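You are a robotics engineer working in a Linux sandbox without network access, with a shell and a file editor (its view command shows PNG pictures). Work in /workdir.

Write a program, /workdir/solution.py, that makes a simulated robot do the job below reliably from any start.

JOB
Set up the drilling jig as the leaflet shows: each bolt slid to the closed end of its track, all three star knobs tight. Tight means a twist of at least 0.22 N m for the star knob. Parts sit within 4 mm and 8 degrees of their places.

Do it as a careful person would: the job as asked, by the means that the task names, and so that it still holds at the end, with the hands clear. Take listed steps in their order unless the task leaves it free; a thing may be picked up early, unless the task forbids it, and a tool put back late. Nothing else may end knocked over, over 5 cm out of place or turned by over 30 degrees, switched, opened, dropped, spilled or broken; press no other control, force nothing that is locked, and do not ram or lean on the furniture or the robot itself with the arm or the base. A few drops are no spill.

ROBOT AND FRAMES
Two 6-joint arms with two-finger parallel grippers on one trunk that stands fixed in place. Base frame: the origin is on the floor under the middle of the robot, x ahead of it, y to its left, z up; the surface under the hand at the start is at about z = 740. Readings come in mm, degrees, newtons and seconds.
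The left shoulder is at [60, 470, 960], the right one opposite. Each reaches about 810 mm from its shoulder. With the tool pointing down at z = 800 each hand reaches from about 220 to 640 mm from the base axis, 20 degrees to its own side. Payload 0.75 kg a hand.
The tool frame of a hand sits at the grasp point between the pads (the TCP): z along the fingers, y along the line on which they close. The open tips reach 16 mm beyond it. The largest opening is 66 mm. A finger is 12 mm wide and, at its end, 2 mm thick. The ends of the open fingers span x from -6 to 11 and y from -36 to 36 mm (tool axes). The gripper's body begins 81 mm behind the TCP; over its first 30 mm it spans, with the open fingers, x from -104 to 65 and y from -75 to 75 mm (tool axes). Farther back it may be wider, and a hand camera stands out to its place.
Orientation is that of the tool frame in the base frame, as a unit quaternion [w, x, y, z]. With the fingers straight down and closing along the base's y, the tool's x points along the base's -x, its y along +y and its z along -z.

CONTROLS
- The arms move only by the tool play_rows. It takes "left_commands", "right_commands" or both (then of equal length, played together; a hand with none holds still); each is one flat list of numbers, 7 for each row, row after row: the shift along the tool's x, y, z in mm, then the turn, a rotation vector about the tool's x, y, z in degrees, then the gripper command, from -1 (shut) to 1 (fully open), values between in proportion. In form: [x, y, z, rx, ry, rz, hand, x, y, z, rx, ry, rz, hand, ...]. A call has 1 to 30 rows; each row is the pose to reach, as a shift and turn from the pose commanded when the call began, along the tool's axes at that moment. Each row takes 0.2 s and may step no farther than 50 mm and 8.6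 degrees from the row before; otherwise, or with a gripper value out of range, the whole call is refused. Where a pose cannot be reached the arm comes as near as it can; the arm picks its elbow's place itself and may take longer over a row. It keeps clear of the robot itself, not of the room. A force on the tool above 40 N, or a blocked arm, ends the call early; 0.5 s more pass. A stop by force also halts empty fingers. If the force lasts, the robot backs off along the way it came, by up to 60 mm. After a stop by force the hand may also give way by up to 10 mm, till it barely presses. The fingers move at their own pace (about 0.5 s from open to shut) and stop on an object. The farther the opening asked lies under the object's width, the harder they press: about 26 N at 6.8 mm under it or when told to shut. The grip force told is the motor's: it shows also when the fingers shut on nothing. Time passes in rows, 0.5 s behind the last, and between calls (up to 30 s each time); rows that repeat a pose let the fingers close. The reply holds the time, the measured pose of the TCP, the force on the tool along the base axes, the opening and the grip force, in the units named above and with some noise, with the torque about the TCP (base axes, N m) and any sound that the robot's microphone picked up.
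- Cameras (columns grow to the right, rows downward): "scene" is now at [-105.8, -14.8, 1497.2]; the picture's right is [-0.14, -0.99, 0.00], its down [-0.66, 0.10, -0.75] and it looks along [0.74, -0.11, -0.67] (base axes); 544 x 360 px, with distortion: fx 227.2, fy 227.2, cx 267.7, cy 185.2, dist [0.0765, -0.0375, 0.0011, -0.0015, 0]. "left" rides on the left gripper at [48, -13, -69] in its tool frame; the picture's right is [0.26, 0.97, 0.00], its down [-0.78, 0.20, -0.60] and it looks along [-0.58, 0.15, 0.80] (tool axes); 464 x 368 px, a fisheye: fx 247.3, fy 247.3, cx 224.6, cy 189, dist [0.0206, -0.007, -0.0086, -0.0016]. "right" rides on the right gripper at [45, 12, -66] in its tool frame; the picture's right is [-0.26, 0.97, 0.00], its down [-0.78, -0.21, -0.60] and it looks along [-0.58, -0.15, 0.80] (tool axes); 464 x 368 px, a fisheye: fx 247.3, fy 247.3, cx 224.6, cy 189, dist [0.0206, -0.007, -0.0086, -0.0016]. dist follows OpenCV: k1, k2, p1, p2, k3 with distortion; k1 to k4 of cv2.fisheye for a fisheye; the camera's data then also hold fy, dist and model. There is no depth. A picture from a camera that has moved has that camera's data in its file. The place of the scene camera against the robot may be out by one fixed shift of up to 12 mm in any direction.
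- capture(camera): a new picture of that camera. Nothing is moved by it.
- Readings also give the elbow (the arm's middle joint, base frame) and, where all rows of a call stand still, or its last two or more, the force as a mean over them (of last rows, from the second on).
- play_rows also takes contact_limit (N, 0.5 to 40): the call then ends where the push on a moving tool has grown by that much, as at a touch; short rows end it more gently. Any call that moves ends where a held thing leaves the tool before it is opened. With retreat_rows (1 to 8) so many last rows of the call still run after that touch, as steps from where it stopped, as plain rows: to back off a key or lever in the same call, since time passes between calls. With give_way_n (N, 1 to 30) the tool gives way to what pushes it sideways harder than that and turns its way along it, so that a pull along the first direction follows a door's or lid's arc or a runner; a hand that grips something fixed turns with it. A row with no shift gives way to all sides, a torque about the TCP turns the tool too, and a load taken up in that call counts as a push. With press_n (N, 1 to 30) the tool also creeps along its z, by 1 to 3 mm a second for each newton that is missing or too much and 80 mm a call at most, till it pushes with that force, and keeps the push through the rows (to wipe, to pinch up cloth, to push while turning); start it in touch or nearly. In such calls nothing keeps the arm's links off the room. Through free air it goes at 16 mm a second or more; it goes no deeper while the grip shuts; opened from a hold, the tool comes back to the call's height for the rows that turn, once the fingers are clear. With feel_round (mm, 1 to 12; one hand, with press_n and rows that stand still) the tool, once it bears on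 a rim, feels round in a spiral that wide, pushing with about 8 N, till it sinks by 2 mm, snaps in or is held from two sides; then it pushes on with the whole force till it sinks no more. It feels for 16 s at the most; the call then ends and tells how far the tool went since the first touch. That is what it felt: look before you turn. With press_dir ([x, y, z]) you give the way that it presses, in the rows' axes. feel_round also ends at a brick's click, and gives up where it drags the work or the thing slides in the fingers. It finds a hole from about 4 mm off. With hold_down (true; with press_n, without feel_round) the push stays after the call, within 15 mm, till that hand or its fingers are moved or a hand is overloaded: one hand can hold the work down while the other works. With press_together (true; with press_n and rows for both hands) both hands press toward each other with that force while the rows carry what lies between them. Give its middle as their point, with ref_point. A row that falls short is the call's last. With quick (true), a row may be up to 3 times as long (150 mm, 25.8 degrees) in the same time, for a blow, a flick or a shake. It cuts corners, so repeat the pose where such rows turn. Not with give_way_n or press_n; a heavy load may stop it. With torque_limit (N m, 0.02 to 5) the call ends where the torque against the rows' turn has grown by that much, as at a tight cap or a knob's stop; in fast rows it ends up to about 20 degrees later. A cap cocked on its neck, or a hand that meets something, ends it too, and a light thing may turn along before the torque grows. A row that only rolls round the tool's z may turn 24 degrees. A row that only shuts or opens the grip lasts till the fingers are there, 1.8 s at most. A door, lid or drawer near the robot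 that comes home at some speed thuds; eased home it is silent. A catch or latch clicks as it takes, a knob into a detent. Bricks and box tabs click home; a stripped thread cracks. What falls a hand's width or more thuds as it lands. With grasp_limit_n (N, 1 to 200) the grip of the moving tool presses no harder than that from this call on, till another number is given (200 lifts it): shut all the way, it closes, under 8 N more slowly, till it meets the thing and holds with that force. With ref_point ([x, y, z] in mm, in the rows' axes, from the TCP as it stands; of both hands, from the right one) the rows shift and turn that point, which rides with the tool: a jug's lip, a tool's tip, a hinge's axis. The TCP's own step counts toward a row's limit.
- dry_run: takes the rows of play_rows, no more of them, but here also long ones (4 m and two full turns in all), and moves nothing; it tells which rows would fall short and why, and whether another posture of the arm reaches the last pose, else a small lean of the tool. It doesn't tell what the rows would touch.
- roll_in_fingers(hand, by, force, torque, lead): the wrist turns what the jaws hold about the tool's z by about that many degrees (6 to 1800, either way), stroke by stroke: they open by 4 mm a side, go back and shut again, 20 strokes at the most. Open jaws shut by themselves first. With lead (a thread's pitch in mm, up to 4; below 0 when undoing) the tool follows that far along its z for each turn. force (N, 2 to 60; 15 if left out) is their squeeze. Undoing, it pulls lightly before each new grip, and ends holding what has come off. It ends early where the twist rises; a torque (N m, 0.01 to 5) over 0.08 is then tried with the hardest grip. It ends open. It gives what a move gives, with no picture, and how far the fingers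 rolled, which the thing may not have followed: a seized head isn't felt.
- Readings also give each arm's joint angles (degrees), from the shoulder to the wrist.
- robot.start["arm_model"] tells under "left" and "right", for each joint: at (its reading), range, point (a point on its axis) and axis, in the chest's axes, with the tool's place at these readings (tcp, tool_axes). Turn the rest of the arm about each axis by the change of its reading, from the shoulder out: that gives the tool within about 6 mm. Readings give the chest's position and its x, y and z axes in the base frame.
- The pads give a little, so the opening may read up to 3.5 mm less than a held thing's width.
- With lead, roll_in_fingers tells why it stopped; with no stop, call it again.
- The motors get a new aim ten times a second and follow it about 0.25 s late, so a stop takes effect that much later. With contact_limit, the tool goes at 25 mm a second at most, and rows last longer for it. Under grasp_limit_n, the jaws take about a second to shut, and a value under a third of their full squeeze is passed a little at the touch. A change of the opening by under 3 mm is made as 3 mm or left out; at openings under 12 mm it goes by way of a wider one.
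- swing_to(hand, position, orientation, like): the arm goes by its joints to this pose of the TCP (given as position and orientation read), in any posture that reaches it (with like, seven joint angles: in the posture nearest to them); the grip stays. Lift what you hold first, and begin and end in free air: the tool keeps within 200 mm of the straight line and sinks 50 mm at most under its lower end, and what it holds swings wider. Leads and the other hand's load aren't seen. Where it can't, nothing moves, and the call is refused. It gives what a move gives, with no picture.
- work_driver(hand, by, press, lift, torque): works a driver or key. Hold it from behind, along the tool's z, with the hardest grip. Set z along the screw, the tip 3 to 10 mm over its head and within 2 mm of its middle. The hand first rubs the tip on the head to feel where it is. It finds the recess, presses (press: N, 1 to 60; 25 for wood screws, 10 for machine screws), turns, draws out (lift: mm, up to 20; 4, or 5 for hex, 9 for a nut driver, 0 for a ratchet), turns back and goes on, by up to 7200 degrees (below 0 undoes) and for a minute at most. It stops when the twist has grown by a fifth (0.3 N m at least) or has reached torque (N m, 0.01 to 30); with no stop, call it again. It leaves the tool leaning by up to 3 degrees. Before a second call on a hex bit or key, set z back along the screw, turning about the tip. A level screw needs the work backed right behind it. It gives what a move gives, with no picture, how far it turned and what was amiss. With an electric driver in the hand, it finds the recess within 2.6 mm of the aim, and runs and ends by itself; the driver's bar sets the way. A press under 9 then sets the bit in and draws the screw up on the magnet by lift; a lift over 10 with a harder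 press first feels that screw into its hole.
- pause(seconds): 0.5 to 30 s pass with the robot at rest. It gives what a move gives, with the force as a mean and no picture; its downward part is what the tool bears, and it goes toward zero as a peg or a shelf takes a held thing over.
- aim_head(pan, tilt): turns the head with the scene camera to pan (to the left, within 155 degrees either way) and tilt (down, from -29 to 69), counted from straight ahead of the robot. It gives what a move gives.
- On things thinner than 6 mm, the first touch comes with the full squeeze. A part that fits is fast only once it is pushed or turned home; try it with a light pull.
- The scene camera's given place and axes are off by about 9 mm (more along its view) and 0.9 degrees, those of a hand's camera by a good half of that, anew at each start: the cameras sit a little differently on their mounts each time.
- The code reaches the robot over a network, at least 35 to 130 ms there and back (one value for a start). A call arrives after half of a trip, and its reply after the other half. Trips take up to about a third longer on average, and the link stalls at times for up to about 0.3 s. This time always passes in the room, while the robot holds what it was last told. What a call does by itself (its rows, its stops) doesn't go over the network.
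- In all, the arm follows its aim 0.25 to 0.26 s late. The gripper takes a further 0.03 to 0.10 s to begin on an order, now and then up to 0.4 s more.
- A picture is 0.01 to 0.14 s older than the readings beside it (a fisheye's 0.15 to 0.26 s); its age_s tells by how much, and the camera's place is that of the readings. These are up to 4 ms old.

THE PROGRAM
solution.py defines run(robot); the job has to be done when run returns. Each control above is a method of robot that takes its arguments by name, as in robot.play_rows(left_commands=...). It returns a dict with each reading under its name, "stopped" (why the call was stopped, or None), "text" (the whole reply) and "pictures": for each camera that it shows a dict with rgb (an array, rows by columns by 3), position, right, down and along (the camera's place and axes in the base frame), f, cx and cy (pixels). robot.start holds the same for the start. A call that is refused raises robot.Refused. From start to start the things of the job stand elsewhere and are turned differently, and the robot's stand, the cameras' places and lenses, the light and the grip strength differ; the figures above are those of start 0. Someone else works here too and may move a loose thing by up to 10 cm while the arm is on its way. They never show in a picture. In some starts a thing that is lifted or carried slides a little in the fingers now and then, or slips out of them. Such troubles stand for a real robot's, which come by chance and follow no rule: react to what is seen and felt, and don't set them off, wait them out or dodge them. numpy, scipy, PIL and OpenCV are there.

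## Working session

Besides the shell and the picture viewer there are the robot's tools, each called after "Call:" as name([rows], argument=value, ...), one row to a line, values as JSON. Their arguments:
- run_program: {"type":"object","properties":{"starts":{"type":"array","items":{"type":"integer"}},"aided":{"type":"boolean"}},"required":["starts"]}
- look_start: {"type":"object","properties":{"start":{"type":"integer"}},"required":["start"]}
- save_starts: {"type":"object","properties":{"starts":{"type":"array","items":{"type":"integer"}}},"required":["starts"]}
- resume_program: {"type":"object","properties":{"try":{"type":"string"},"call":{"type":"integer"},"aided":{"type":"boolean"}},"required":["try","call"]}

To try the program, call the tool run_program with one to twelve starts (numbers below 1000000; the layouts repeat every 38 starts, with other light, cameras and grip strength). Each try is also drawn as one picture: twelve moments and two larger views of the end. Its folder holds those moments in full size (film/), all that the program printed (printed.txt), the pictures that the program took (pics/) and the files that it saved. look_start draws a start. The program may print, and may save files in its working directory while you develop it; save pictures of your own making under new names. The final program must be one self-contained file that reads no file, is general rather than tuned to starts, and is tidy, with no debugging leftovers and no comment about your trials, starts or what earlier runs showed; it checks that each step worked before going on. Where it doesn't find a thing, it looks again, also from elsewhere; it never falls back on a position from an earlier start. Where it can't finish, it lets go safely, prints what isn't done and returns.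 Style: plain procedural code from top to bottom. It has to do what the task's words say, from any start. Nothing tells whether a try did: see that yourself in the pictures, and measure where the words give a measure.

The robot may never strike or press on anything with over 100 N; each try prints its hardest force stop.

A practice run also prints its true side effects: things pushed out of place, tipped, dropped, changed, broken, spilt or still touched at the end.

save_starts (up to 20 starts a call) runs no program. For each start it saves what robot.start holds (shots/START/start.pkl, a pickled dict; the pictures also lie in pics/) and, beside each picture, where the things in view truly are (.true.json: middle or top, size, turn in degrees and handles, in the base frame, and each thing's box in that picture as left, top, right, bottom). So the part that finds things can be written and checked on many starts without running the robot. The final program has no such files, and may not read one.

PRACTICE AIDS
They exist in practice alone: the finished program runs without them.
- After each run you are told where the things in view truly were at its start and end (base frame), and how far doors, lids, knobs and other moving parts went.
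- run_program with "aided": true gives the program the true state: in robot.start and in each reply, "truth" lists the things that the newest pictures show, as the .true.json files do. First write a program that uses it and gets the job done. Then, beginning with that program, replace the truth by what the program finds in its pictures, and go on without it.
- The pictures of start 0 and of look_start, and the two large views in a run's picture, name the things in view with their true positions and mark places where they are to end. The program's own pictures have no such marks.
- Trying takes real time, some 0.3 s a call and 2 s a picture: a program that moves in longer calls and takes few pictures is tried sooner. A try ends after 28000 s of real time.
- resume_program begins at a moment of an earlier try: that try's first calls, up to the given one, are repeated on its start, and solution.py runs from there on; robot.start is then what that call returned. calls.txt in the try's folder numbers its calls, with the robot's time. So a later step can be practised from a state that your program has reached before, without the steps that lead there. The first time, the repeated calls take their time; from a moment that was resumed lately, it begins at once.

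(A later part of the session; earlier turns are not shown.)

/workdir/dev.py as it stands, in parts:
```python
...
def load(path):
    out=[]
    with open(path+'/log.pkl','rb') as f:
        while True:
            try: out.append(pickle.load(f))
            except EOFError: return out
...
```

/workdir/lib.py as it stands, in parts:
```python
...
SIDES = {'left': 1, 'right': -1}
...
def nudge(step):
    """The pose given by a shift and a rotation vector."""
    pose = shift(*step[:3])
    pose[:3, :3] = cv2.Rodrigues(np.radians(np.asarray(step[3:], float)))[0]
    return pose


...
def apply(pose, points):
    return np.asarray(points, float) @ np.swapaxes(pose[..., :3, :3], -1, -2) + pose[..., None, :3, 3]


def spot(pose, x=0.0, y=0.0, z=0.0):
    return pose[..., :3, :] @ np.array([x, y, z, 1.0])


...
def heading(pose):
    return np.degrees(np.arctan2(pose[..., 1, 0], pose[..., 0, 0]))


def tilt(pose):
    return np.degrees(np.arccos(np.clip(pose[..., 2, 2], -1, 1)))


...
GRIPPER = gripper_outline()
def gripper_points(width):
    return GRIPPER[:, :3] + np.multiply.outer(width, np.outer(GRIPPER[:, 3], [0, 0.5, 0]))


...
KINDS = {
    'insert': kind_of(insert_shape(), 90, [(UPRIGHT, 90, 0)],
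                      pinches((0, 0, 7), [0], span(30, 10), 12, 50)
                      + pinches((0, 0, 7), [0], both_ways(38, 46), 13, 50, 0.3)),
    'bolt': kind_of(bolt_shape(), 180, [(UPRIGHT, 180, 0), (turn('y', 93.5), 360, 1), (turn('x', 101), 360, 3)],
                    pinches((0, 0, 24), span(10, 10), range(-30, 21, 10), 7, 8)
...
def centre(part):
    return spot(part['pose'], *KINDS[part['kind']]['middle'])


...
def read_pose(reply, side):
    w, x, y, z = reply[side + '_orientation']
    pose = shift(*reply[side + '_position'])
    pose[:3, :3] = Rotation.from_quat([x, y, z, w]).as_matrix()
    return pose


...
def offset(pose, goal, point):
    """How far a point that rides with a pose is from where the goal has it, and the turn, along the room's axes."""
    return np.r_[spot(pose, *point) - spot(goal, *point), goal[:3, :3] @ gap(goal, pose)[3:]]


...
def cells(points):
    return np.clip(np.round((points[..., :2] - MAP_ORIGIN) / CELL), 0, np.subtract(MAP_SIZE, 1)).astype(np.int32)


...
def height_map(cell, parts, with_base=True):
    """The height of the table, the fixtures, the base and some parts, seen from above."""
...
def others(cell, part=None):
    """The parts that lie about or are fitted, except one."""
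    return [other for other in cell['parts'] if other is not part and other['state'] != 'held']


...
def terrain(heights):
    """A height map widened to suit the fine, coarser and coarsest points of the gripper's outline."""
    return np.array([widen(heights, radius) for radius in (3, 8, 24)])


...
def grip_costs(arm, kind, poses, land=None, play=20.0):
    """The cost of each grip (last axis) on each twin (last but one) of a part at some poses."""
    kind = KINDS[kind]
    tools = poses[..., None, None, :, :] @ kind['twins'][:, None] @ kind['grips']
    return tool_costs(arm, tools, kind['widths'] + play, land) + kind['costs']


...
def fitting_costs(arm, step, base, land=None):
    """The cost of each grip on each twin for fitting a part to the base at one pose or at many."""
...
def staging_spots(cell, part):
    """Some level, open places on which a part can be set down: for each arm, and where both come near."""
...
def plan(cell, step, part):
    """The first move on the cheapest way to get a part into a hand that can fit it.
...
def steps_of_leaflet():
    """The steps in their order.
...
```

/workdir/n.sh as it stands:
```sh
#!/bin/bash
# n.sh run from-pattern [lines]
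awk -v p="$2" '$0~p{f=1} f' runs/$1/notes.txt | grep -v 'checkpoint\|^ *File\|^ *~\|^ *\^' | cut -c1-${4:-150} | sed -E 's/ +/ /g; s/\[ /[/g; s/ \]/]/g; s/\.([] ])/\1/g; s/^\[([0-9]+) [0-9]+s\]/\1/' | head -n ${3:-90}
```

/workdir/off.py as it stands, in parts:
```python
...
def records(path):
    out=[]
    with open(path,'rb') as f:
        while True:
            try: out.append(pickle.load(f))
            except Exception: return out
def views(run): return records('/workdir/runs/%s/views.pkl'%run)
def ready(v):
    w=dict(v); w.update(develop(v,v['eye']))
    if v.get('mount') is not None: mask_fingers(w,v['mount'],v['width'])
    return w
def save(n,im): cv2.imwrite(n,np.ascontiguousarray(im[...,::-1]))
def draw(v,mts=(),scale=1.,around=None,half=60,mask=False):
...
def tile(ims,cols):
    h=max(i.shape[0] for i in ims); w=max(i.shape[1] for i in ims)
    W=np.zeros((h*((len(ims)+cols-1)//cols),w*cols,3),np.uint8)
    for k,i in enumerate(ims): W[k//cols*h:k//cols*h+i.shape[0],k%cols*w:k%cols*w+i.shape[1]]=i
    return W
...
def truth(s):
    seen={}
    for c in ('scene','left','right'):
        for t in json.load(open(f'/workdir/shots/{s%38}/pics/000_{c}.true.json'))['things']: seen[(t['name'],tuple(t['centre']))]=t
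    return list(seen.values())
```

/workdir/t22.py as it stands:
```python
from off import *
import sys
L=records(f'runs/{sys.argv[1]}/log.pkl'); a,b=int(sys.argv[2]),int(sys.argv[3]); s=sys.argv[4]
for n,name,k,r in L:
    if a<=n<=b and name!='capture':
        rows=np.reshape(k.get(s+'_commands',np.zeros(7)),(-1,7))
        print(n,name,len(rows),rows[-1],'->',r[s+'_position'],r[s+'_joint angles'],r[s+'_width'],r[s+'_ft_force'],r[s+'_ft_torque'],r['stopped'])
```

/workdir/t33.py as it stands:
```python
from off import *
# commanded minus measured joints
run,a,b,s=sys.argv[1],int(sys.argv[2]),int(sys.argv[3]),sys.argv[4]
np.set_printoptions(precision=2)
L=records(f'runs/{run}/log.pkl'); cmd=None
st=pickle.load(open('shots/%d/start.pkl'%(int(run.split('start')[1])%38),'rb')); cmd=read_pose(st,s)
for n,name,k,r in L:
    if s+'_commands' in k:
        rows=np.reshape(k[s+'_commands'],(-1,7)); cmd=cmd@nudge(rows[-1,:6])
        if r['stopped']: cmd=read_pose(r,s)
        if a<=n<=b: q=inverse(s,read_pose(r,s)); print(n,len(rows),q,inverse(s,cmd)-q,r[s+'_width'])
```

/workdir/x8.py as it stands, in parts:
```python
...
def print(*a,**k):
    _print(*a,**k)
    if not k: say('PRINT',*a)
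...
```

```bash
cd /workdir && grep -n 'parts\|take stop\|PRINT' runs/032_start9/notes.txt | head -12 | cut -c1-150; python - <<'E'
from off import *
cks=sorted(glob.glob('runs/032_start9/ck_*.pkl'),key=lambda s:int(s.split('_')[-1][:-4]))
n,cell=pickle.load(open(cks[-1],'rb')); steps=steps_of_leaflet()
stop=[p for p in cell['parts'] if p['kind']=='stop']
print(n,[(centre(p),heading(p['pose']),tilt(p['pose'])) for p in stop],[t for t in truth(9) if t['name']=='fence stop'])
land=terrain(height_map(cell,others(cell,stop[0])))
for side in SIDES:
    arm=cell[side]; c=grip_costs(arm,'stop',stop[0]['pose'],land)[0]; print(side,c.min(),np.isfinite(c).sum(), np.isfinite(grip_costs(arm,'stop',stop[0]['pose'])).sum(), fitting_costs(arm,steps[7],cell['base'],land).min())
    k=np.nonzero(np.isfinite(c))[0]; print(k,c[k])
print(cell['fixtures']['fence board'][:2,3],heading(cell['fixtures']['fence board']))
print(plan(cell,steps[7],stop[0])['cost'],staging_spots(cell,stop[0]))
V=views('032_start9'); save('tmp/a.png',tile([draw(v,[],1.5) for v in V if v['side']=='scene'][-1:]+[draw(ready(v),[(KINDS['stop'],stop[0]['pose'])],1.5) for v in V if v['side']=='right' and 35<v['n']<70][2:3],2))
E
```

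```text
2:[42 99s] parts fe 0.59 kn 0.72 kn 0.68 kn 0.52 bo 0.57 bo 0.49 bo 0.45
3:[55 122s] parts fe 0.59 kn 0.72 kn 0.68 kn 0.52 bo 0.57 bo 0.49 bo 0.45 st 0.58
4:[69 150s] parts fe 0.59 kn 0.72 kn 0.68 kn 0.52 bo 0.57 bo 0.49 bo 0.45 st 0.58
9:[96 205s] parts fe 0.59 kn 0.72 kn 0.68 kn 0.52 bo 0.57 bo 0.49 bo 0.45 st 0.58
10:[109 226s] parts fe 0.59 kn 0.72 kn 0.68 kn 0.52 bo 0.57 bo 0.49 bo 0.45 st 0.58 in 0.39
299:[651 1021s] PRINT Trouble: no stop can be brought to its place
311:[659 1045s] PRINT Trouble: no stop can be brought to its place
323:[669 1078s] PRINT Trouble: no stop can be brought to its place
335:[679 1110s] PRINT Trouble: no stop can be brought to its place
347:[689 1144s] PRINT Trouble: no stop can be brought to its place
359:[699 1177s] PRINT Trouble: no stop can be brought to its place
372:[709 1209s] PRINT Trouble: no stop can be brought to its place
796 [(array([ 606.5, -455.7,  755.4]), np.float64(-2.2446340947744883), np.float64(31.950454392953464))] [{'name': 'fence stop', 'centre': [604.0, -464.0, 756.0], 'size': [36.0, 45.0, 48.0], 'yaw': -3.0, 'tilt': 32, 'foot_top_z': [723.0, 788.0], 'box': [94, 230, 101, 241]}]
left inf 0 0 0.1310153695167786
[] []
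right inf 0 24 0.5875136720034837
[] []
[ 502.2 -364.2] -92.66542931298558
inf [[ 339.   50.  766.]
 [ 439.  230.  749.]
 [ 459. -360.  749.]
 [ 469. -310.  749.]
 [ 559.  -30.  740.]
 [ 559.   30.  740.]]
```

View /workdir/tmp/a.png

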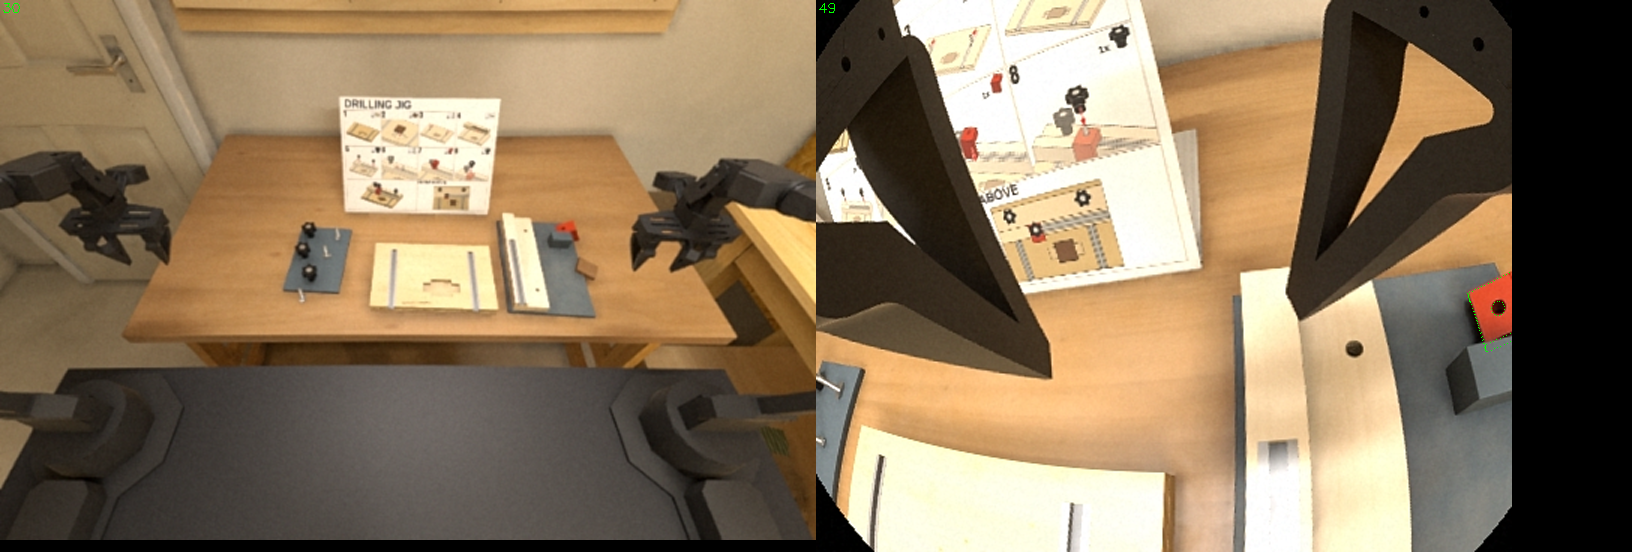

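```bash
cd /workdir && python - <<'E'
from off import *
cks=sorted(glob.glob('runs/032_start9/ck_*.pkl'),key=lambda s:int(s.split('_')[-1][:-4]))
n,cell=pickle.load(open(cks[-1],'rb')); steps=steps_of_leaflet()
stop=[p for p in cell['parts'] if p['kind']=='stop'][0]; K=KINDS['stop']
H=height_map(cell,others(cell,stop)); land=terrain(H); arm=cell['right']
c=grip_costs(arm,'stop',stop['pose'])[0]
for k in np.nonzero(np.isfinite(c))[0]:
    T=stop['pose']@K['grips'][k]; P=apply(T,gripper_points(min(66,K['widths'][k]+20))); i=cells(P); r=P[:,2]-land[GRIPPER[:,4].astype(int),i[:,0],i[:,1]]
    print(k,round(c[k],1),round(180-tilt(T)),spot(T),r.min().round(1),GRIPPER[r.argmin(),:3],P[r.argmin()])
print(cell['fixtures']['leaflet'][:2,3],heading(cell['fixtures']['leaflet']),[t for t in truth(9) if 'board' in t['name']])
im=np.clip((H-735)*4,0,255).astype(np.uint8); im=cv2.cvtColor(im,cv2.COLOR_GRAY2RGB)
for i,j in cells(apply(stop['pose'],K['at'])): im[i,j]=(255,0,0)
save('tmp/a.png',cv2.resize(im[::-1,::-1][60:,60:700],None,fx=2,fy=2,interpolation=cv2.INTER_NEAREST))
E
```

```text
11 1.2 49 [ 606.1 -461.   782.1] -10.5 [-1.5  2.5 16. ] [ 576.2 -446.8  772.5]
12 0.8 40 [ 606.2 -459.6  782.7] -11.8 [-1.5  2.5 16. ] [ 576.2 -447.   771.2]
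13 0.5 31 [ 606.2 -458.2  783.1] -13.1 [-1.5  2.5 16. ] [ 576.2 -447.4  769.9]
14 0.2 22 [ 606.3 -456.7  783.2] -14.3 [-1.5  2.5 16. ] [ 576.2 -448.1  768.7]
15 0.1 13 [ 606.3 -455.2  783.1] -15.3 [-1.5  2.5 16. ] [ 576.2 -448.9  767.7]
16 0.0 4 [ 606.4 -453.7  782.8] -11.2 [-3.   4.5 11. ] [ 574.1 -448.6  771.8]
17 0.0 5 [ 606.5 -452.3  782.2] -12.2 [-3.   4.5 11. ] [ 574.1 -449.   770.8]
18 0.1 14 [ 606.5 -451.   781.4] -8.8 [-5.  7.  6.] [ 571.7 -446.2  774.2]
19 0.3 23 [ 606.6 -449.8  780.5] -10.2 [-5.  7.  6.] [ 571.7 -446.2  772.8]
20 0.5 32 [ 606.6 -448.8  779.3] -11.6 [-5.  7.  6.] [ 571.7 -446.4  771.4]
21 1.0 41 [ 606.7 -448.   778.1] -13.0 [-5.  7.  6.] [ 571.7 -446.8  770. ]
22 3.5 50 [ 606.7 -447.4  776.7] -14.2 [-5.  7.  6.] [ 571.7 -447.4  768.8]
58 2.8 50 [ 606.5 -451.9  782. ] -13.5 [11. -7.  6.] [ 571.7 -448.   769.5]
59 0.9 41 [ 606.4 -453.3  782.6] -12.3 [11. -7.  6.] [ 571.7 -447.5  770.7]
60 0.5 32 [ 606.4 -454.7  783. ] -11.1 [11. -7.  6.] [ 571.7 -447.2  771.9]
61 0.3 23 [ 606.3 -456.2  783.2] -9.8 [11. -7.  6.] [ 571.7 -447.1  773.2]
62 0.1 14 [ 606.2 -457.8  783.1] -8.6 [11. -7.  6.] [ 571.7 -447.2  774.4]
63 0.0 5 [ 606.2 -459.2  782.8] -12.2 [10.  -4.5 11. ] [ 574.1 -449.   770.8]
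64 0.0 4 [ 606.1 -460.7  782.3] -11.2 [10.  -4.5 11. ] [ 574.1 -448.6  771.8]
65 0.1 13 [ 606.1 -462.   781.5] -15.2 [ 9.  -2.5 16. ] [ 576.2 -448.4  767.8]
66 0.2 22 [ 606.  -463.1  780.6] -14.1 [ 9.  -2.5 16. ] [ 576.2 -447.6  768.9]
67 0.5 31 [ 606.  -464.2  779.5] -12.8 [ 9.  -2.5 16. ] [ 576.2 -447.   770.2]
68 0.8 40 [ 606.  -465.   778.2] -11.5 [ 9.  -2.5 16. ] [ 576.2 -446.6  771.5]
69 1.2 49 [ 606.  -465.6  776.8] -10.1 [ 9.  -2.5 16. ] [ 576.2 -446.5  772.9]
[789.9 -41.6] -90.56335729068816 [{'name': 'knob board', 'centre': [521.0, 212.0, 744.0], 'size': [140.0, 220.0, 9.0], 'yaw': -94.0, 'tilt': 0, 'foot_top_z': [740.0, 749.0], 'box': [387, 88, 455, 143]}, {'name': 'fence board', 'centre': [501.0, -370.0, 761.0], 'size': [200.0, 310.0, 43.0], 'yaw': -94.0, 'tilt': 0, 'foot_top_z': [740.0, 783.0], 'box': [51, 99, 191, 247]}]
```

View /workdir/tmp/a.png

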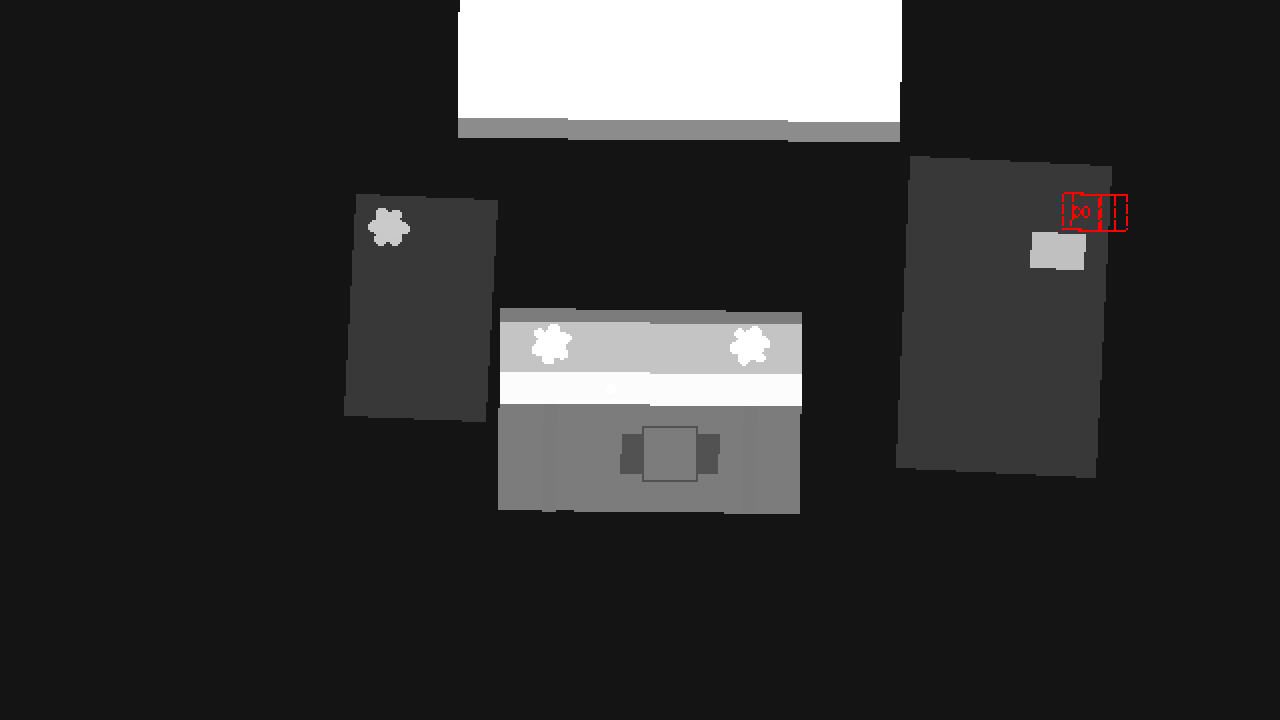

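```bash
cd /workdir && grep -H 'LATE\|force on the tool\|did not get\|fell short\|blocked' runs/032_start*/notes.txt | grep -v 'start4\|start9.*\[[67]..' | sed -E 's/runs.032_//; s/.notes.txt//; s/ +/ /g' | cut -c1-140 | head -70; python t22.py 032_start0 1 2000 right | grep -B2 -A1 'limit at 40' | cut -c1-250
```

```text
start0:[594 979s] <play_rows> stopped in row 18 (right hand): the force on the tool passed its limit at 40 N (the readings are from after th
start0:[594 979s] PRINT Trouble: the right arm was stopped (stopped in row 18 (right hand): the force on the tool passed its limit at 40 N (
start1:[435 710s] LATE [ 0.3 -2.7 4.6 -1.3 -2.3 0.3] [-0.1 0.9 -2.1 1.1 1. 0.9] 22
start1:[437 711s] LATE [-0.5 -1.9 4.9 -0.2 -0.7 0.3] [ 0.2 -1.1 -0.1 -0.2 -1. 1. ] 2
start2:[689 1099s] LATE [-0.3 3.2 -2.6 1.2 0.9 -0.8] [-0.2 -1.1 0.8 -0.1 -1.1 0.8] 50
start5:[621 913s] LATE [ 0.3 -1.3 2.1 -3.6 -1.6 2.8] [-0. 0.6 -1.3 2.1 0.8 -1. ] 26
start5:[870 1392s] LATE [-0.2 3. -3. 2.7 1.3 -1.2] [ 0.2 -1.2 0.9 -1.6 -0.1 1. ] 48
start5:[931 1501s] LATE [-0.3 3.2 -3.1 2.3 1.3 -1.2] [ 0.3 -1.3 1.1 -1.2 -0.4 1. ] 44
start5:[941 1538s] LATE [-0.4 3.1 -3.2 2.1 1.5 -1. ] [ 0.3 -1.3 1.2 -1. -0.5 1. ] 44
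start5:[961 1610s] LATE [-0.3 3. -2.9 2.3 1.2 -1. ] [ 0.3 -1.1 0.8 -1.3 -0.2 1. ] 44
start5:[971 1647s] LATE [-0.4 3. -3.1 2.5 1.3 -1. ] [ 0.3 -1.1 1.1 -1.2 -0.4 1. ] 44
start5:[981 1683s] LATE [-0.3 3.1 -3. 2.3 1.1 -1. ] [ 0.3 -1.1 0.9 -1. -0. 1. ] 44
start5:[991 1719s] LATE [-0.4 3.1 -3.4 2.2 1.7 -1.3] [ 0.2 -1.2 1.3 -1. -0.5 1. ] 43
start5:[1001 1755s] LATE [-0.1 3. -3. 2.1 1.1 -0.8] [ 0.2 -1.3 1.1 -1.1 -0.3 1. ] 44
start5:[1011 1791s] LATE [-0.3 3.1 -3. 2.3 1.2 -1.3] [ 0.3 -1. 0.8 -1.1 -0.1 1. ] 44
start5:[1021 1827s] LATE [-0.5 3.1 -3.1 2.2 1.1 -1.3] [ 0.3 -1. 0.9 -1.1 -0.2 1. ] 43
start6:[266 462s] <play_rows> stopped in row 1 (right hand): the force on the tool passed its limit at 40 N (the readings are from after the
start6:[266 462s] PRINT Trouble: the right arm was stopped (stopped in row 1 (right hand): the force on the tool passed its limit at 40 N (t
start6:[297 503s] LATE [ 3.3 -0.7 0.4 1.5 1.1 -0.2] [-3. 1.1 -0.1 -0.7 -0.7 -0.4] 5
start7:[416 672s] LATE [-0. -3.7 7.5 -0.6 -4.3 -1. ] [ 0.1 0.9 -2.6 1.4 1.6 -0.6] 37
start7:[416 672s] PRINT Trouble: the left arm did not get where it was sent
start8:[631 1021s] LATE [ 0.9 4.8 -5.2 1.6 1.8 0.6] [-0.2 -2.2 3.2 -0.6 -1.8 0.8] 43
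start8:[643 1059s] LATE [ 0.6 5.1 -6. 1.7 2.5 0.3] [-0.2 -2.6 4.1 -0.6 -2.5 0.8] 43
start8:[653 1093s] LATE [ 0.7 4.8 -5.1 1.3 1.6 0.7] [-0. -2.2 3.2 -0.6 -1.8 0.9] 44
start8:[665 1131s] LATE [ 0.7 5.1 -5.7 1.7 2.2 0.2] [-0.2 -2.6 3.8 -0.7 -2.2 1. ] 43
start8:[675 1166s] LATE [ 1. 5.3 -5.7 1.4 2. 0.8] [-0.2 -2.5 3.7 -0.6 -2.3 1. ] 44
start8:[685 1201s] LATE [ 0.9 5.2 -6.3 1.4 2.7 0.9] [-0.1 -2.5 4.3 -0.3 -2.8 0.8] 44
start9:[580 917s] LATE [ 0.3 -1.3 3.3 0.7 -1.9 -1.6] [-0.1 0.5 -1.9 0.1 0.6 0.9] 30
591 play_rows 1 [0. 0. 0. 0. 0. 0. 0.] -> [344.2, -474.4, 964.6] [-2.3, -12.6, 0.0, 122.4, 2.2, 67.5, -2.1] 55.9 [0.4, -0.4, -0.2] [-0.01, 0.0, -0.02] None
593 play_rows 1 [0. 0. 0. 0. 0. 0. 0.] -> [344.2, -474.4, 964.6] [-2.3, -12.6, 0.0, 122.4, 2.2, 67.5, -2.1] 55.9 [0.0, 0.5, -0.1] [0.0, -0.03, -0.01] None
594 play_rows 18 [-196.6  -45.5  168.3    1.5   36.2    4.7    0.7] -> [552.7, -516.1, 822.4] [-5.0, 68.0, 0.0, 26.7, -0.9, 116.9, -0.2] 55.9 [11.3, -2.0, -0.2] [0.0, 0.16, 0.01] stopped in row 18 (right hand): the force on the tool passed its limit 
595 play_rows 1 [0. 0. 0. 0. 0. 0. 1.] -> [552.5, -516.1, 822.3] [-5.0, 67.9, 0.0, 26.9, -0.9, 116.8, -0.2] 65.8 [-0.1, -0.4, -0.2] [-0.07, -0.06, 0.0] None
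```

```bash
cd /workdir && ./n.sh 032_start0 '^.590 ' 14 200; ./n.sh 032_start7 '^.406 ' 14 200; python t33.py 032_start7 410 420 left; python t33.py 032_start8 626 634 left;python t33.py 032_start8 626 634 right; python t33.py 032_start0 590 600 right; python - <<'E'
from off import *
L=records('runs/032_start0/log.pkl')
for n,name,k,r in L:
    if n==594: print(r['text'][:900]); print(np.reshape(k['right_commands'],(-1,7))[-6:])
E
```

```text
406 base [2.4 -1.3 -1.1 0.4 0.5 -0] 0.77
406 dragged to [399.2 65.7 740] -107.47
406 STEP the second knob
406 take knob left cost 9.53 grip 9 lean 48.5 to (array([370., -180., 749]), 0)
409 loose knob True [501.8 376.6 767.2] moved [-0.1 0.1 -0.8 -0.4 0.5 -0.6] m 0.81 tilt 0.11
414 took True w 35.5
416 LATE [-0 -3.7 7.5 -0.6 -4.3 -1] [0.1 0.9 -2.6 1.4 1.6 -0.6] 37
416 PRINT Trouble: the left arm did not get where it was sent
418 load knob w 35.5 moved [0.1 -0.1 -0.6 0 -0.1 -0.5] m 0.79
424 base [-0.4 0.4 -0.9 0.4 0.5 -0] 0.79
424 fence [0.2 -0.3 -0.2 0.1 0 -0.1] 0.76
424 STEP the second knob
424 take knob left cost 9.57 grip 9 lean 49.08 to (array([370., -180., 749]), 0)
427 loose knob True [504.7 376.9 767] moved [0.2 -0.3 -0.2 -0.1 -0.1 -0.8] m 0.78 tilt 0.22
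410 3 [  8.48  48.18  79.58 -42.01  82.81 134.81] [-0.13  1.57 -3.05  1.34  1.47 -0.83] 52.5
411 1 [  8.49  48.24  80.07 -42.08  82.61 134.89] [ 0.3   1.51 -2.67  1.41  1.67 -0.91] 52.5
412 5 [  7.18  48.78  81.34 -43.2   80.49 135.16] [-0.34  1.57 -2.03  1.26  1.12 -0.31] 52.5
413 1 [  7.19  48.94  81.39 -43.41  80.54 135.26] [-0.34  1.41 -2.08  1.47  1.07 -0.41] 35.5
414 5 [  7.2   45.59  81.49 -42.97  82.55 133.07] [ 0.28  0.17 -2.67  1.39  1.56 -0.59] 35.5
415 30 [-67.53  60.1   38.55  36.5   47.49 -44.08] [-0.1  -1.89  3.22  0.03 -2.38 -0.76] 35.5
416 7 [-70.39  67.85  37.15  45.62  39.74 -58.48] [-0.12 -2.16  4.72  0.79 -2.7  -1.68] 35.5
417 30 [ -31.03   42.72   91.06   50.93   72.04 -130.97] [ 0.34  0.49 -0.19  1.22 -0.48  0.5 ] 35.5
419 6 [ -31.36   44.78   90.76   53.4    71.58 -134.76] [-0.02  1.02  0.1   0.76 -1.21  0.42] 35.5
420 1 [ -31.35   44.77   90.73   53.29   71.58 -134.65] [-0.03  1.04  0.13  0.87 -1.21  0.31] 52.5
626 9 [-66.87  50.48  52.02  20.27  64.1  120.2 ] [-0.57 -1.26  3.66 -0.56 -2.01  0.81] 36.1
628 1 [-66.87  50.83  51.96  20.19  64.48 120.35] [-0.57 -1.61  3.72 -0.47 -2.39  0.66] 48.3
629 6 [-66.9   48.8   48.29  19.14  69.66 122.67] [-0.54 -3.02  2.75 -0.66 -1.79  0.95] 48.3
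630 30 [-20.27   1.51 104.45   4.22  69.56  32.77] [ 0.65  0.54 -0.71  0.46 -0.09  1.37] 48.3
631 13 [ -0.34 -18.11 129.9   -1.82  67.53  -6.31] [ 0.95  1.82 -1.55  0.89 -0.02  1.26] 48.3
632 21 [54.61 43.62 53.19 10.21 75.33  6.85] [-0.23  0.81 -0.93  0.34 -0.12  1.23] 65.7
634 20 [ -0.01 -11.83 121.39  -0.67  66.21   1.26] [ 0.7  -1.88  1.77 -1.27  0.04  2.2 ] 65.7
594 18 [ -5.03  68.    26.72  -0.87 116.86  -0.2 ] [0. 0. 0. 0. 0. 0.] 55.9
595 1 [ -5.03  67.87  27.    -0.87 116.71  -0.2 ] [ 0.    0.13 -0.28 -0.    0.15 -0.  ] 65.8
596 7 [ -5.03  62.13  31.95  -0.91 118.33  -0.21] [-0.01 -1.31  0.53  0.02 -0.27 -0.17] 65.8
597 22 [54.66 36.98 67.36 -0.43 73.96 -4.72] [-0.28 -1.67  0.4   1.45 -0.36 -0.86] 65.8
599 13 [51.36 39.11 69.14 -0.55 70.75 51.07] [-0.66  0.18  0.02  1.6  -0.22 -0.77] 35.9
clock: 979.0
left_position: [334.1, 469.2, 967.4]
left_orientation: [0.017, -0.013, 1.0, -0.008]
left_ft_force: [-1.2, -0.5, 0.7]
left_mean force: [5.74, -0.74, 0.54]
left_ft_torque: [-0.03, -0.05, 0.0]
left_width: 36.4
left_grasp_force: 0.1
left_joint angles: [-0.5, -14.2, 0.0, 123.3, 1.0, 69.0, 0.5]
left_elbow: [44.0, 470.0, 1264.9]
right_position: [552.7, -516.1, 822.4]
right_orientation: [-0.272, 0.042, 0.961, 0.005]
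right_ft_force: [11.3, -2.0, -0.2]
right_mean force: [-35.41, 3.24, 8.67]
right_ft_torque: [0.0, 0.16, 0.01]
right_width: 55.9
right_grasp_force: 0.0
right_joint angles: [-5.0, 68.0, 0.0, 26.7, -0.9, 116.9, -0.2]
right_elbow: [359.0, -496.0, 1016.9]
right joints allow a turn about the tool's z of: [170.0, -170.0]
chest position: [0.1, -0.0, 959.9]
chest axes: [[1.0, 0.0, 0.0], [0.0, 1.0, 0.0], [0.0, 0.0, 1.0]]
head pan, tilt: [0.0, 51.9]
stops so far: 1, the hardest at 4
[[-194.   -38.3  123.3    1.4   31.2    3.7    0.7]
 [-196.6  -41.9  143.     1.5   33.7    4.2    0.7]
 [-196.4  -45.4  163.2    1.5   36.3    4.7    0.7]
 [-196.6  -45.5  168.3    1.5   36.2    4.7    0.7]
 [-196.6  -45.5  168.3    1.5   36.2    4.7    0.7]
 [-196.6  -45.5  168.3    1.5   36.2    4.7    0.7]]
```

```bash
cd /workdir && python - <<'E'
from off import *
import re,collections
C=collections.defaultdict(list)
for s in range(12):
    for n,name,k,r in records(f'runs/032_start{s}/log.pkl'):
        for line in r['text'].split('\n'):
            key=re.sub(r'-?\d+\.?\d*','#',line)
            if not re.match(r'(left|right)_|clock|chest|head pan',key): C[key[:200]].append((s,n))
for k,v in sorted(C.items(),key=lambda x:-len(x[1])): print(len(v),k,v[:6])
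print(r.keys())
E
```

```text
4312 left joints allow a turn about the tool's z of: [#, #] [(0, 1), (0, 7), (0, 9), (0, 11), (0, 12), (0, 14)]
3620 right joints allow a turn about the tool's z of: [#, #] [(0, 3), (0, 18), (0, 20), (0, 21), (0, 23), (0, 24)]
1870 taken [(0, 2), (0, 4), (0, 6), (0, 8), (0, 10), (0, 13)]
369 stops so far: #, the hardest at # N [(0, 594), (0, 595), (0, 596), (0, 597), (0, 599), (0, 601)]
20 stopped in row # (left hand): the torque grew by the amount asked; the commanded pose is now the measured one [(0, 504), (0, 514), (1, 409), (1, 509), (2, 524), (3, 405)]
18 stopped in row # (right hand): the torque grew by the amount asked; the commanded pose is now the measured one [(0, 413), (0, 744), (2, 425), (2, 768), (5, 707), (7, 520)]
2 stopped in row # (right hand): the force on the tool passed its limit at # N (the readings are from after the stop); the commanded pose is now the measured one [(0, 594), (6, 266)]
1 stopped in row # (left hand): the held thing left the tool; the commanded pose is now the measured one [(5, 169)]
1 stopped in row # (right hand): the held thing left the tool; the commanded pose is now the measured one [(6, 183)]
dict_keys(['stopped', 'text', 'clock', 'left_position', 'left_orientation', 'left_ft_force', 'left_ft_torque', 'left_width', 'left_grasp_force', 'left_joint angles', 'left_elbow', 'right_position', 'right_orientation', 'right_ft_force', 'right_ft_torque', 'right_width', 'right_grasp_force', 'right_joint angles', 'right_elbow', "right joints allow a turn about the tool's z of", 'chest position', 'chest axes', 'head pan, tilt', 'truth'])
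```

```bash
cd /workdir && cat > t40.py <<'E'
from off import *
for run in sys.argv[1:]:
  for s in SIDES:
    L=records(f'runs/{run}/log.pkl')
    st=pickle.load(open('shots/%d/start.pkl'%(int(run.split('start')[1])%38),'rb')); cmd=read_pose(st,s); out=[]; last=None
    for n,name,k,r in L:
        if name=='swing_to' and k['hand']==s: cmd=read_pose({s+'_position':k['position'],s+'_orientation':k['orientation']},s)
        if s+'_commands' in k:
            rows=np.reshape(k[s+'_commands'],(-1,7)); cmd=cmd@nudge(rows[-1,:6]); m=read_pose(r,s)
            if r['stopped']: cmd=m; out.append('STOP%d'%n); last=None
            elif norm(spot(m)-[330,470*SIDES[s],960])<40 and len(rows)>5 and (last is None or len(out)<2): out.append('%d%s'%(n,offset(cmd,m,(0,0,0)).round(1))); last=n
    print(run,s,*out)
E
python t40.py 032_start{8,5,1,3} | sed -E 's/ +/ /g; s/\[ /[/g; s/ \]/]/g'; grep -l swing_to runs/*/calls.txt | head -3
```

```text
032_start8 left 1[-0.7 3.2 -0.9 0.6 0. -0.1] 18[-2.4 3.4 0.9 0.3 0.3 0.9] STOP389 407[7.3 6. -1.3 0.8 0.1 -1.6] STOP873
032_start8 right 3[-0.2 -2.9 0.8 -1. -0.6 -0.1] 29[-0.7 -3.7 2.4 -1.3 -0. -0.4] STOP508 514[-11.6 -0.7 1.5 -1.1 -0. -2.]
032_start5 left 1[-2.1 2.2 -0.4 0.2 -0.1 0.2] 17[-1.7 1.6 -0.3 0.1 0.4 0.7] STOP169 180[-1.2 2.7 0.6 0.6 0.3 0.8] STOP560 STOP570 STOP579 STOP589 STOP608 626[3.6 4.4 1.7 1. 0.7 -0.1]
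032_start5 right 3[0.3 -2. 3.5 -1.1 -0.6 0.2] 28[-0.5 -2. 3.4 -1.4 0.1 -0.6] STOP707 713[-5.7 -1.8 2.2 -1.1 -0.3 -1.3]
032_start1 left 1[-1.7 3.3 0.4 0.4 -0.1 -0.] 16[-2.6 3.9 0.8 0.8 0.2 -0.3] STOP409 STOP509 575[5.7 3.6 2.3 1.3 0.1 0.]
032_start1 right 3[-0.9 4.5 -0.8 0.5 -0. -0.1] 25[-3.1 -0.4 0.1 0.8 0.2 0.1]
032_start3 left 1[-3. 2.5 -0.2 0.3 -0.3 -0.1] 17[-1.4 2.5 1.1 0.4 -0. 0.7] STOP405 STOP489 579[4.7 2.8 1.9 0.8 0. -1.1] STOP721 STOP730 737[6.8 2.3 2.4 0.9 -0.1 -0.8]
032_start3 right 3[-1. -1.5 2.3 -1.3 -0.3 0.2] 27[-1.1 -3.7 2.4 -1.4 -0.3 -0.7]
runs/004_start0/calls.txt
runs/009_start1/calls.txt
runs/009_start24/calls.txt
```

```bash
cd /workdir && for s in 0 2 3 7 8 10 11; do echo "start $s"; awk '/STEP the third knob/{f=1} f' runs/032_start$s/notes.txt | grep -E 'stroke|twist|PRINT' | sed -E 's/^\[([0-9]+) [0-9]+s\] +/\1 /' | awk '{printf "%s:%s/%s ", substr($2,1,1), int($3), $4} END{print ""}'; done; ./n.sh 032_start10 '^.80[0-9] ' 60 150
```

```text
start 0
s:140/0.02 s:140/0.05 s:140/0.02 s:140/0.05 s:140/0.01 s:139/0.1 s:65/-0.62 t:68/0.68 P:0/jig 
start 2
s:140/0.05 s:140/0.04 s:140/-0.01 s:140/0.07 s:140/0.06 s:140/0.01 s:134/-0.85 t:136/0.62 P:0/jig 
start 3
s:140/0.06 s:140/0.04 s:140/0.1 s:140/0.08 s:140/0.1 s:140/0.14 s:-68/-0.16 t:-62/0.1 s:-128/-0.18 t:-124/0.21 t:-119/0.66 P:0/jig 
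start 7
s:140/0.04 s:140/0.04 s:140/-0.03 s:140/-0.01 s:140/0.02 s:140/0.1 s:135/-0.18 t:139/0.87 P:0/jig 
start 8
s:140/0.04 s:140/0.05 s:139/0.06 s:139/0.08 s:139/0.07 s:139/0.05 s:138/-0.24 t:142/0.67 P:0/jig 
start 10
s:140/-0.04 s:140/0.03 s:140/0.05 s:139/0.03 s:139/0.03 s:139/0.06 s:-73/-0.3 t:-68/0.07 s:-131/-0.26 t:-127/0.08 s:-128/-0.23 t:-123/0.07 s:-126/-0.3 t:-121/0.06 s:-111/-0.33 t:-107/0.09 s:-103/-0.21 t:-98/0.12 t:-93/0.66 P:0/jig 
start 11
s:140/0.07 s:140/0.07 s:140/0.04 s:140/-0.01 s:140/0.05 s:140/0.06 s:99/-0.61 t:102/0.45 P:0/jig 
801 hold [0.1 0.4 -2.9 -0.5 -0.2 0.3] to go 0.95 idle 0.08
803 <play_rows> stopped in row 3 (right hand): the torque grew by the amount asked 
803 stroke -131.58 -0.26 34.1
804 twist -127.1 0.08 34.1
807 base [0.9 -2.5 -0.5 -0.2 0.2 -3.3] 0.56
807 fence [0 0.4 0 0.1 -0.1 0.5] 0.51
807 stop [0.7 -0.4 -0.5 -0 -0 0.3] 0.76
807 knob [1 0.1 -0.4 1.1 0.4 61.3] 0.66 [1.7 -0.3]
811 hold [-0.9 -0 -1.7 -0.3 -0.5 0.2] to go 1.66 idle 0.07
813 <play_rows> stopped in row 3 (right hand): the torque grew by the amount asked 
813 stroke -128.17 -0.23 35.6
814 twist -123.34 0.07 35.6
817 base [3.3 -4 -0.9 -0.1 0.1 -2.2] 0.62
817 fence [-0.2 0.3 0 0.1 -0.1 0.5] 0.57
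817 stop [1 -0.4 -0.4 0 0 0.1] 0.71
817 knob [0.7 0.3 -0.3 1 0.4 58.1] 0.65 [1.8 -0.1]
821 hold [0 0.5 -2.2 0.3 0.1 0.2] to go 1.75 idle 0.1
823 <play_rows> stopped in row 3 (right hand): the torque grew by the amount asked 
823 stroke -126.24 -0.3 35.6
824 twist -121.66 0.06 35.6
827 base [-1.5 -15.3 -0.9 -0.2 0.2 -14.4] 0.55
827 fence [-0.4 0.3 -0 0.1 -0.1 0.5] 0.51
827 stop [1.2 -0.3 -0.4 0 0 0.3] 0.6
827 knob [0.2 0.2 -0.1 0.7 1.1 3.6] 0.61 [1.4 -0.1]
831 hold [-0.6 1.1 -2.5 0.8 0.9 0.4] to go 1.31 idle 0.11
833 <play_rows> stopped in row 3 (right hand): the torque grew by the amount asked 
833 stroke -111.88 -0.33 36.3
834 twist -107.36 0.09 36.3
837 base [-2.2 -7.4 -0.5 -0.1 0.2 -7.8] 0.58
837 fence [-0.8 0.5 -0 0.1 -0 0.5] 0.58
837 stop [1.5 -0.4 -0.5 -0 -0 0.3] 0.74
837 knob [0.5 0.3 -0.1 0.6 0.6 -2.1] 0.66 [2 -0.1]
841 hold [0.1 0.8 -0.8 0.5 -0 0.2] to go 1.71 idle 0.07
843 <play_rows> stopped in row 3 (right hand): the torque grew by the amount asked 
843 stroke -103.6 -0.21 36.3
844 twist -98.82 0.12 36.3
845 twist -93.72 0.66 36.3
848 base [0.6 -6.2 -0.9 -0.3 0.2 -2.8] 0.65
848 fence [-0.8 0.4 -0 0.1 -0.1 0.5] 0.61
848 stop [1.3 -0.4 -0.4 -0 -0 0.3] 0.74
848 knob [0.7 -0.1 -0.3 0.2 0.7 -9.3] 0.64 [2.1 -0.5]
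849 true insert [20 -42 19] 91 1; fence [1 48 41] 1 1; stop [-39 15 51] 1 1; bolt [-39 22 70] -98 1; bolt [-101 68 39] 0 1; bolt
851 PRINT The jig is set up.
851 cpu 101.5
```

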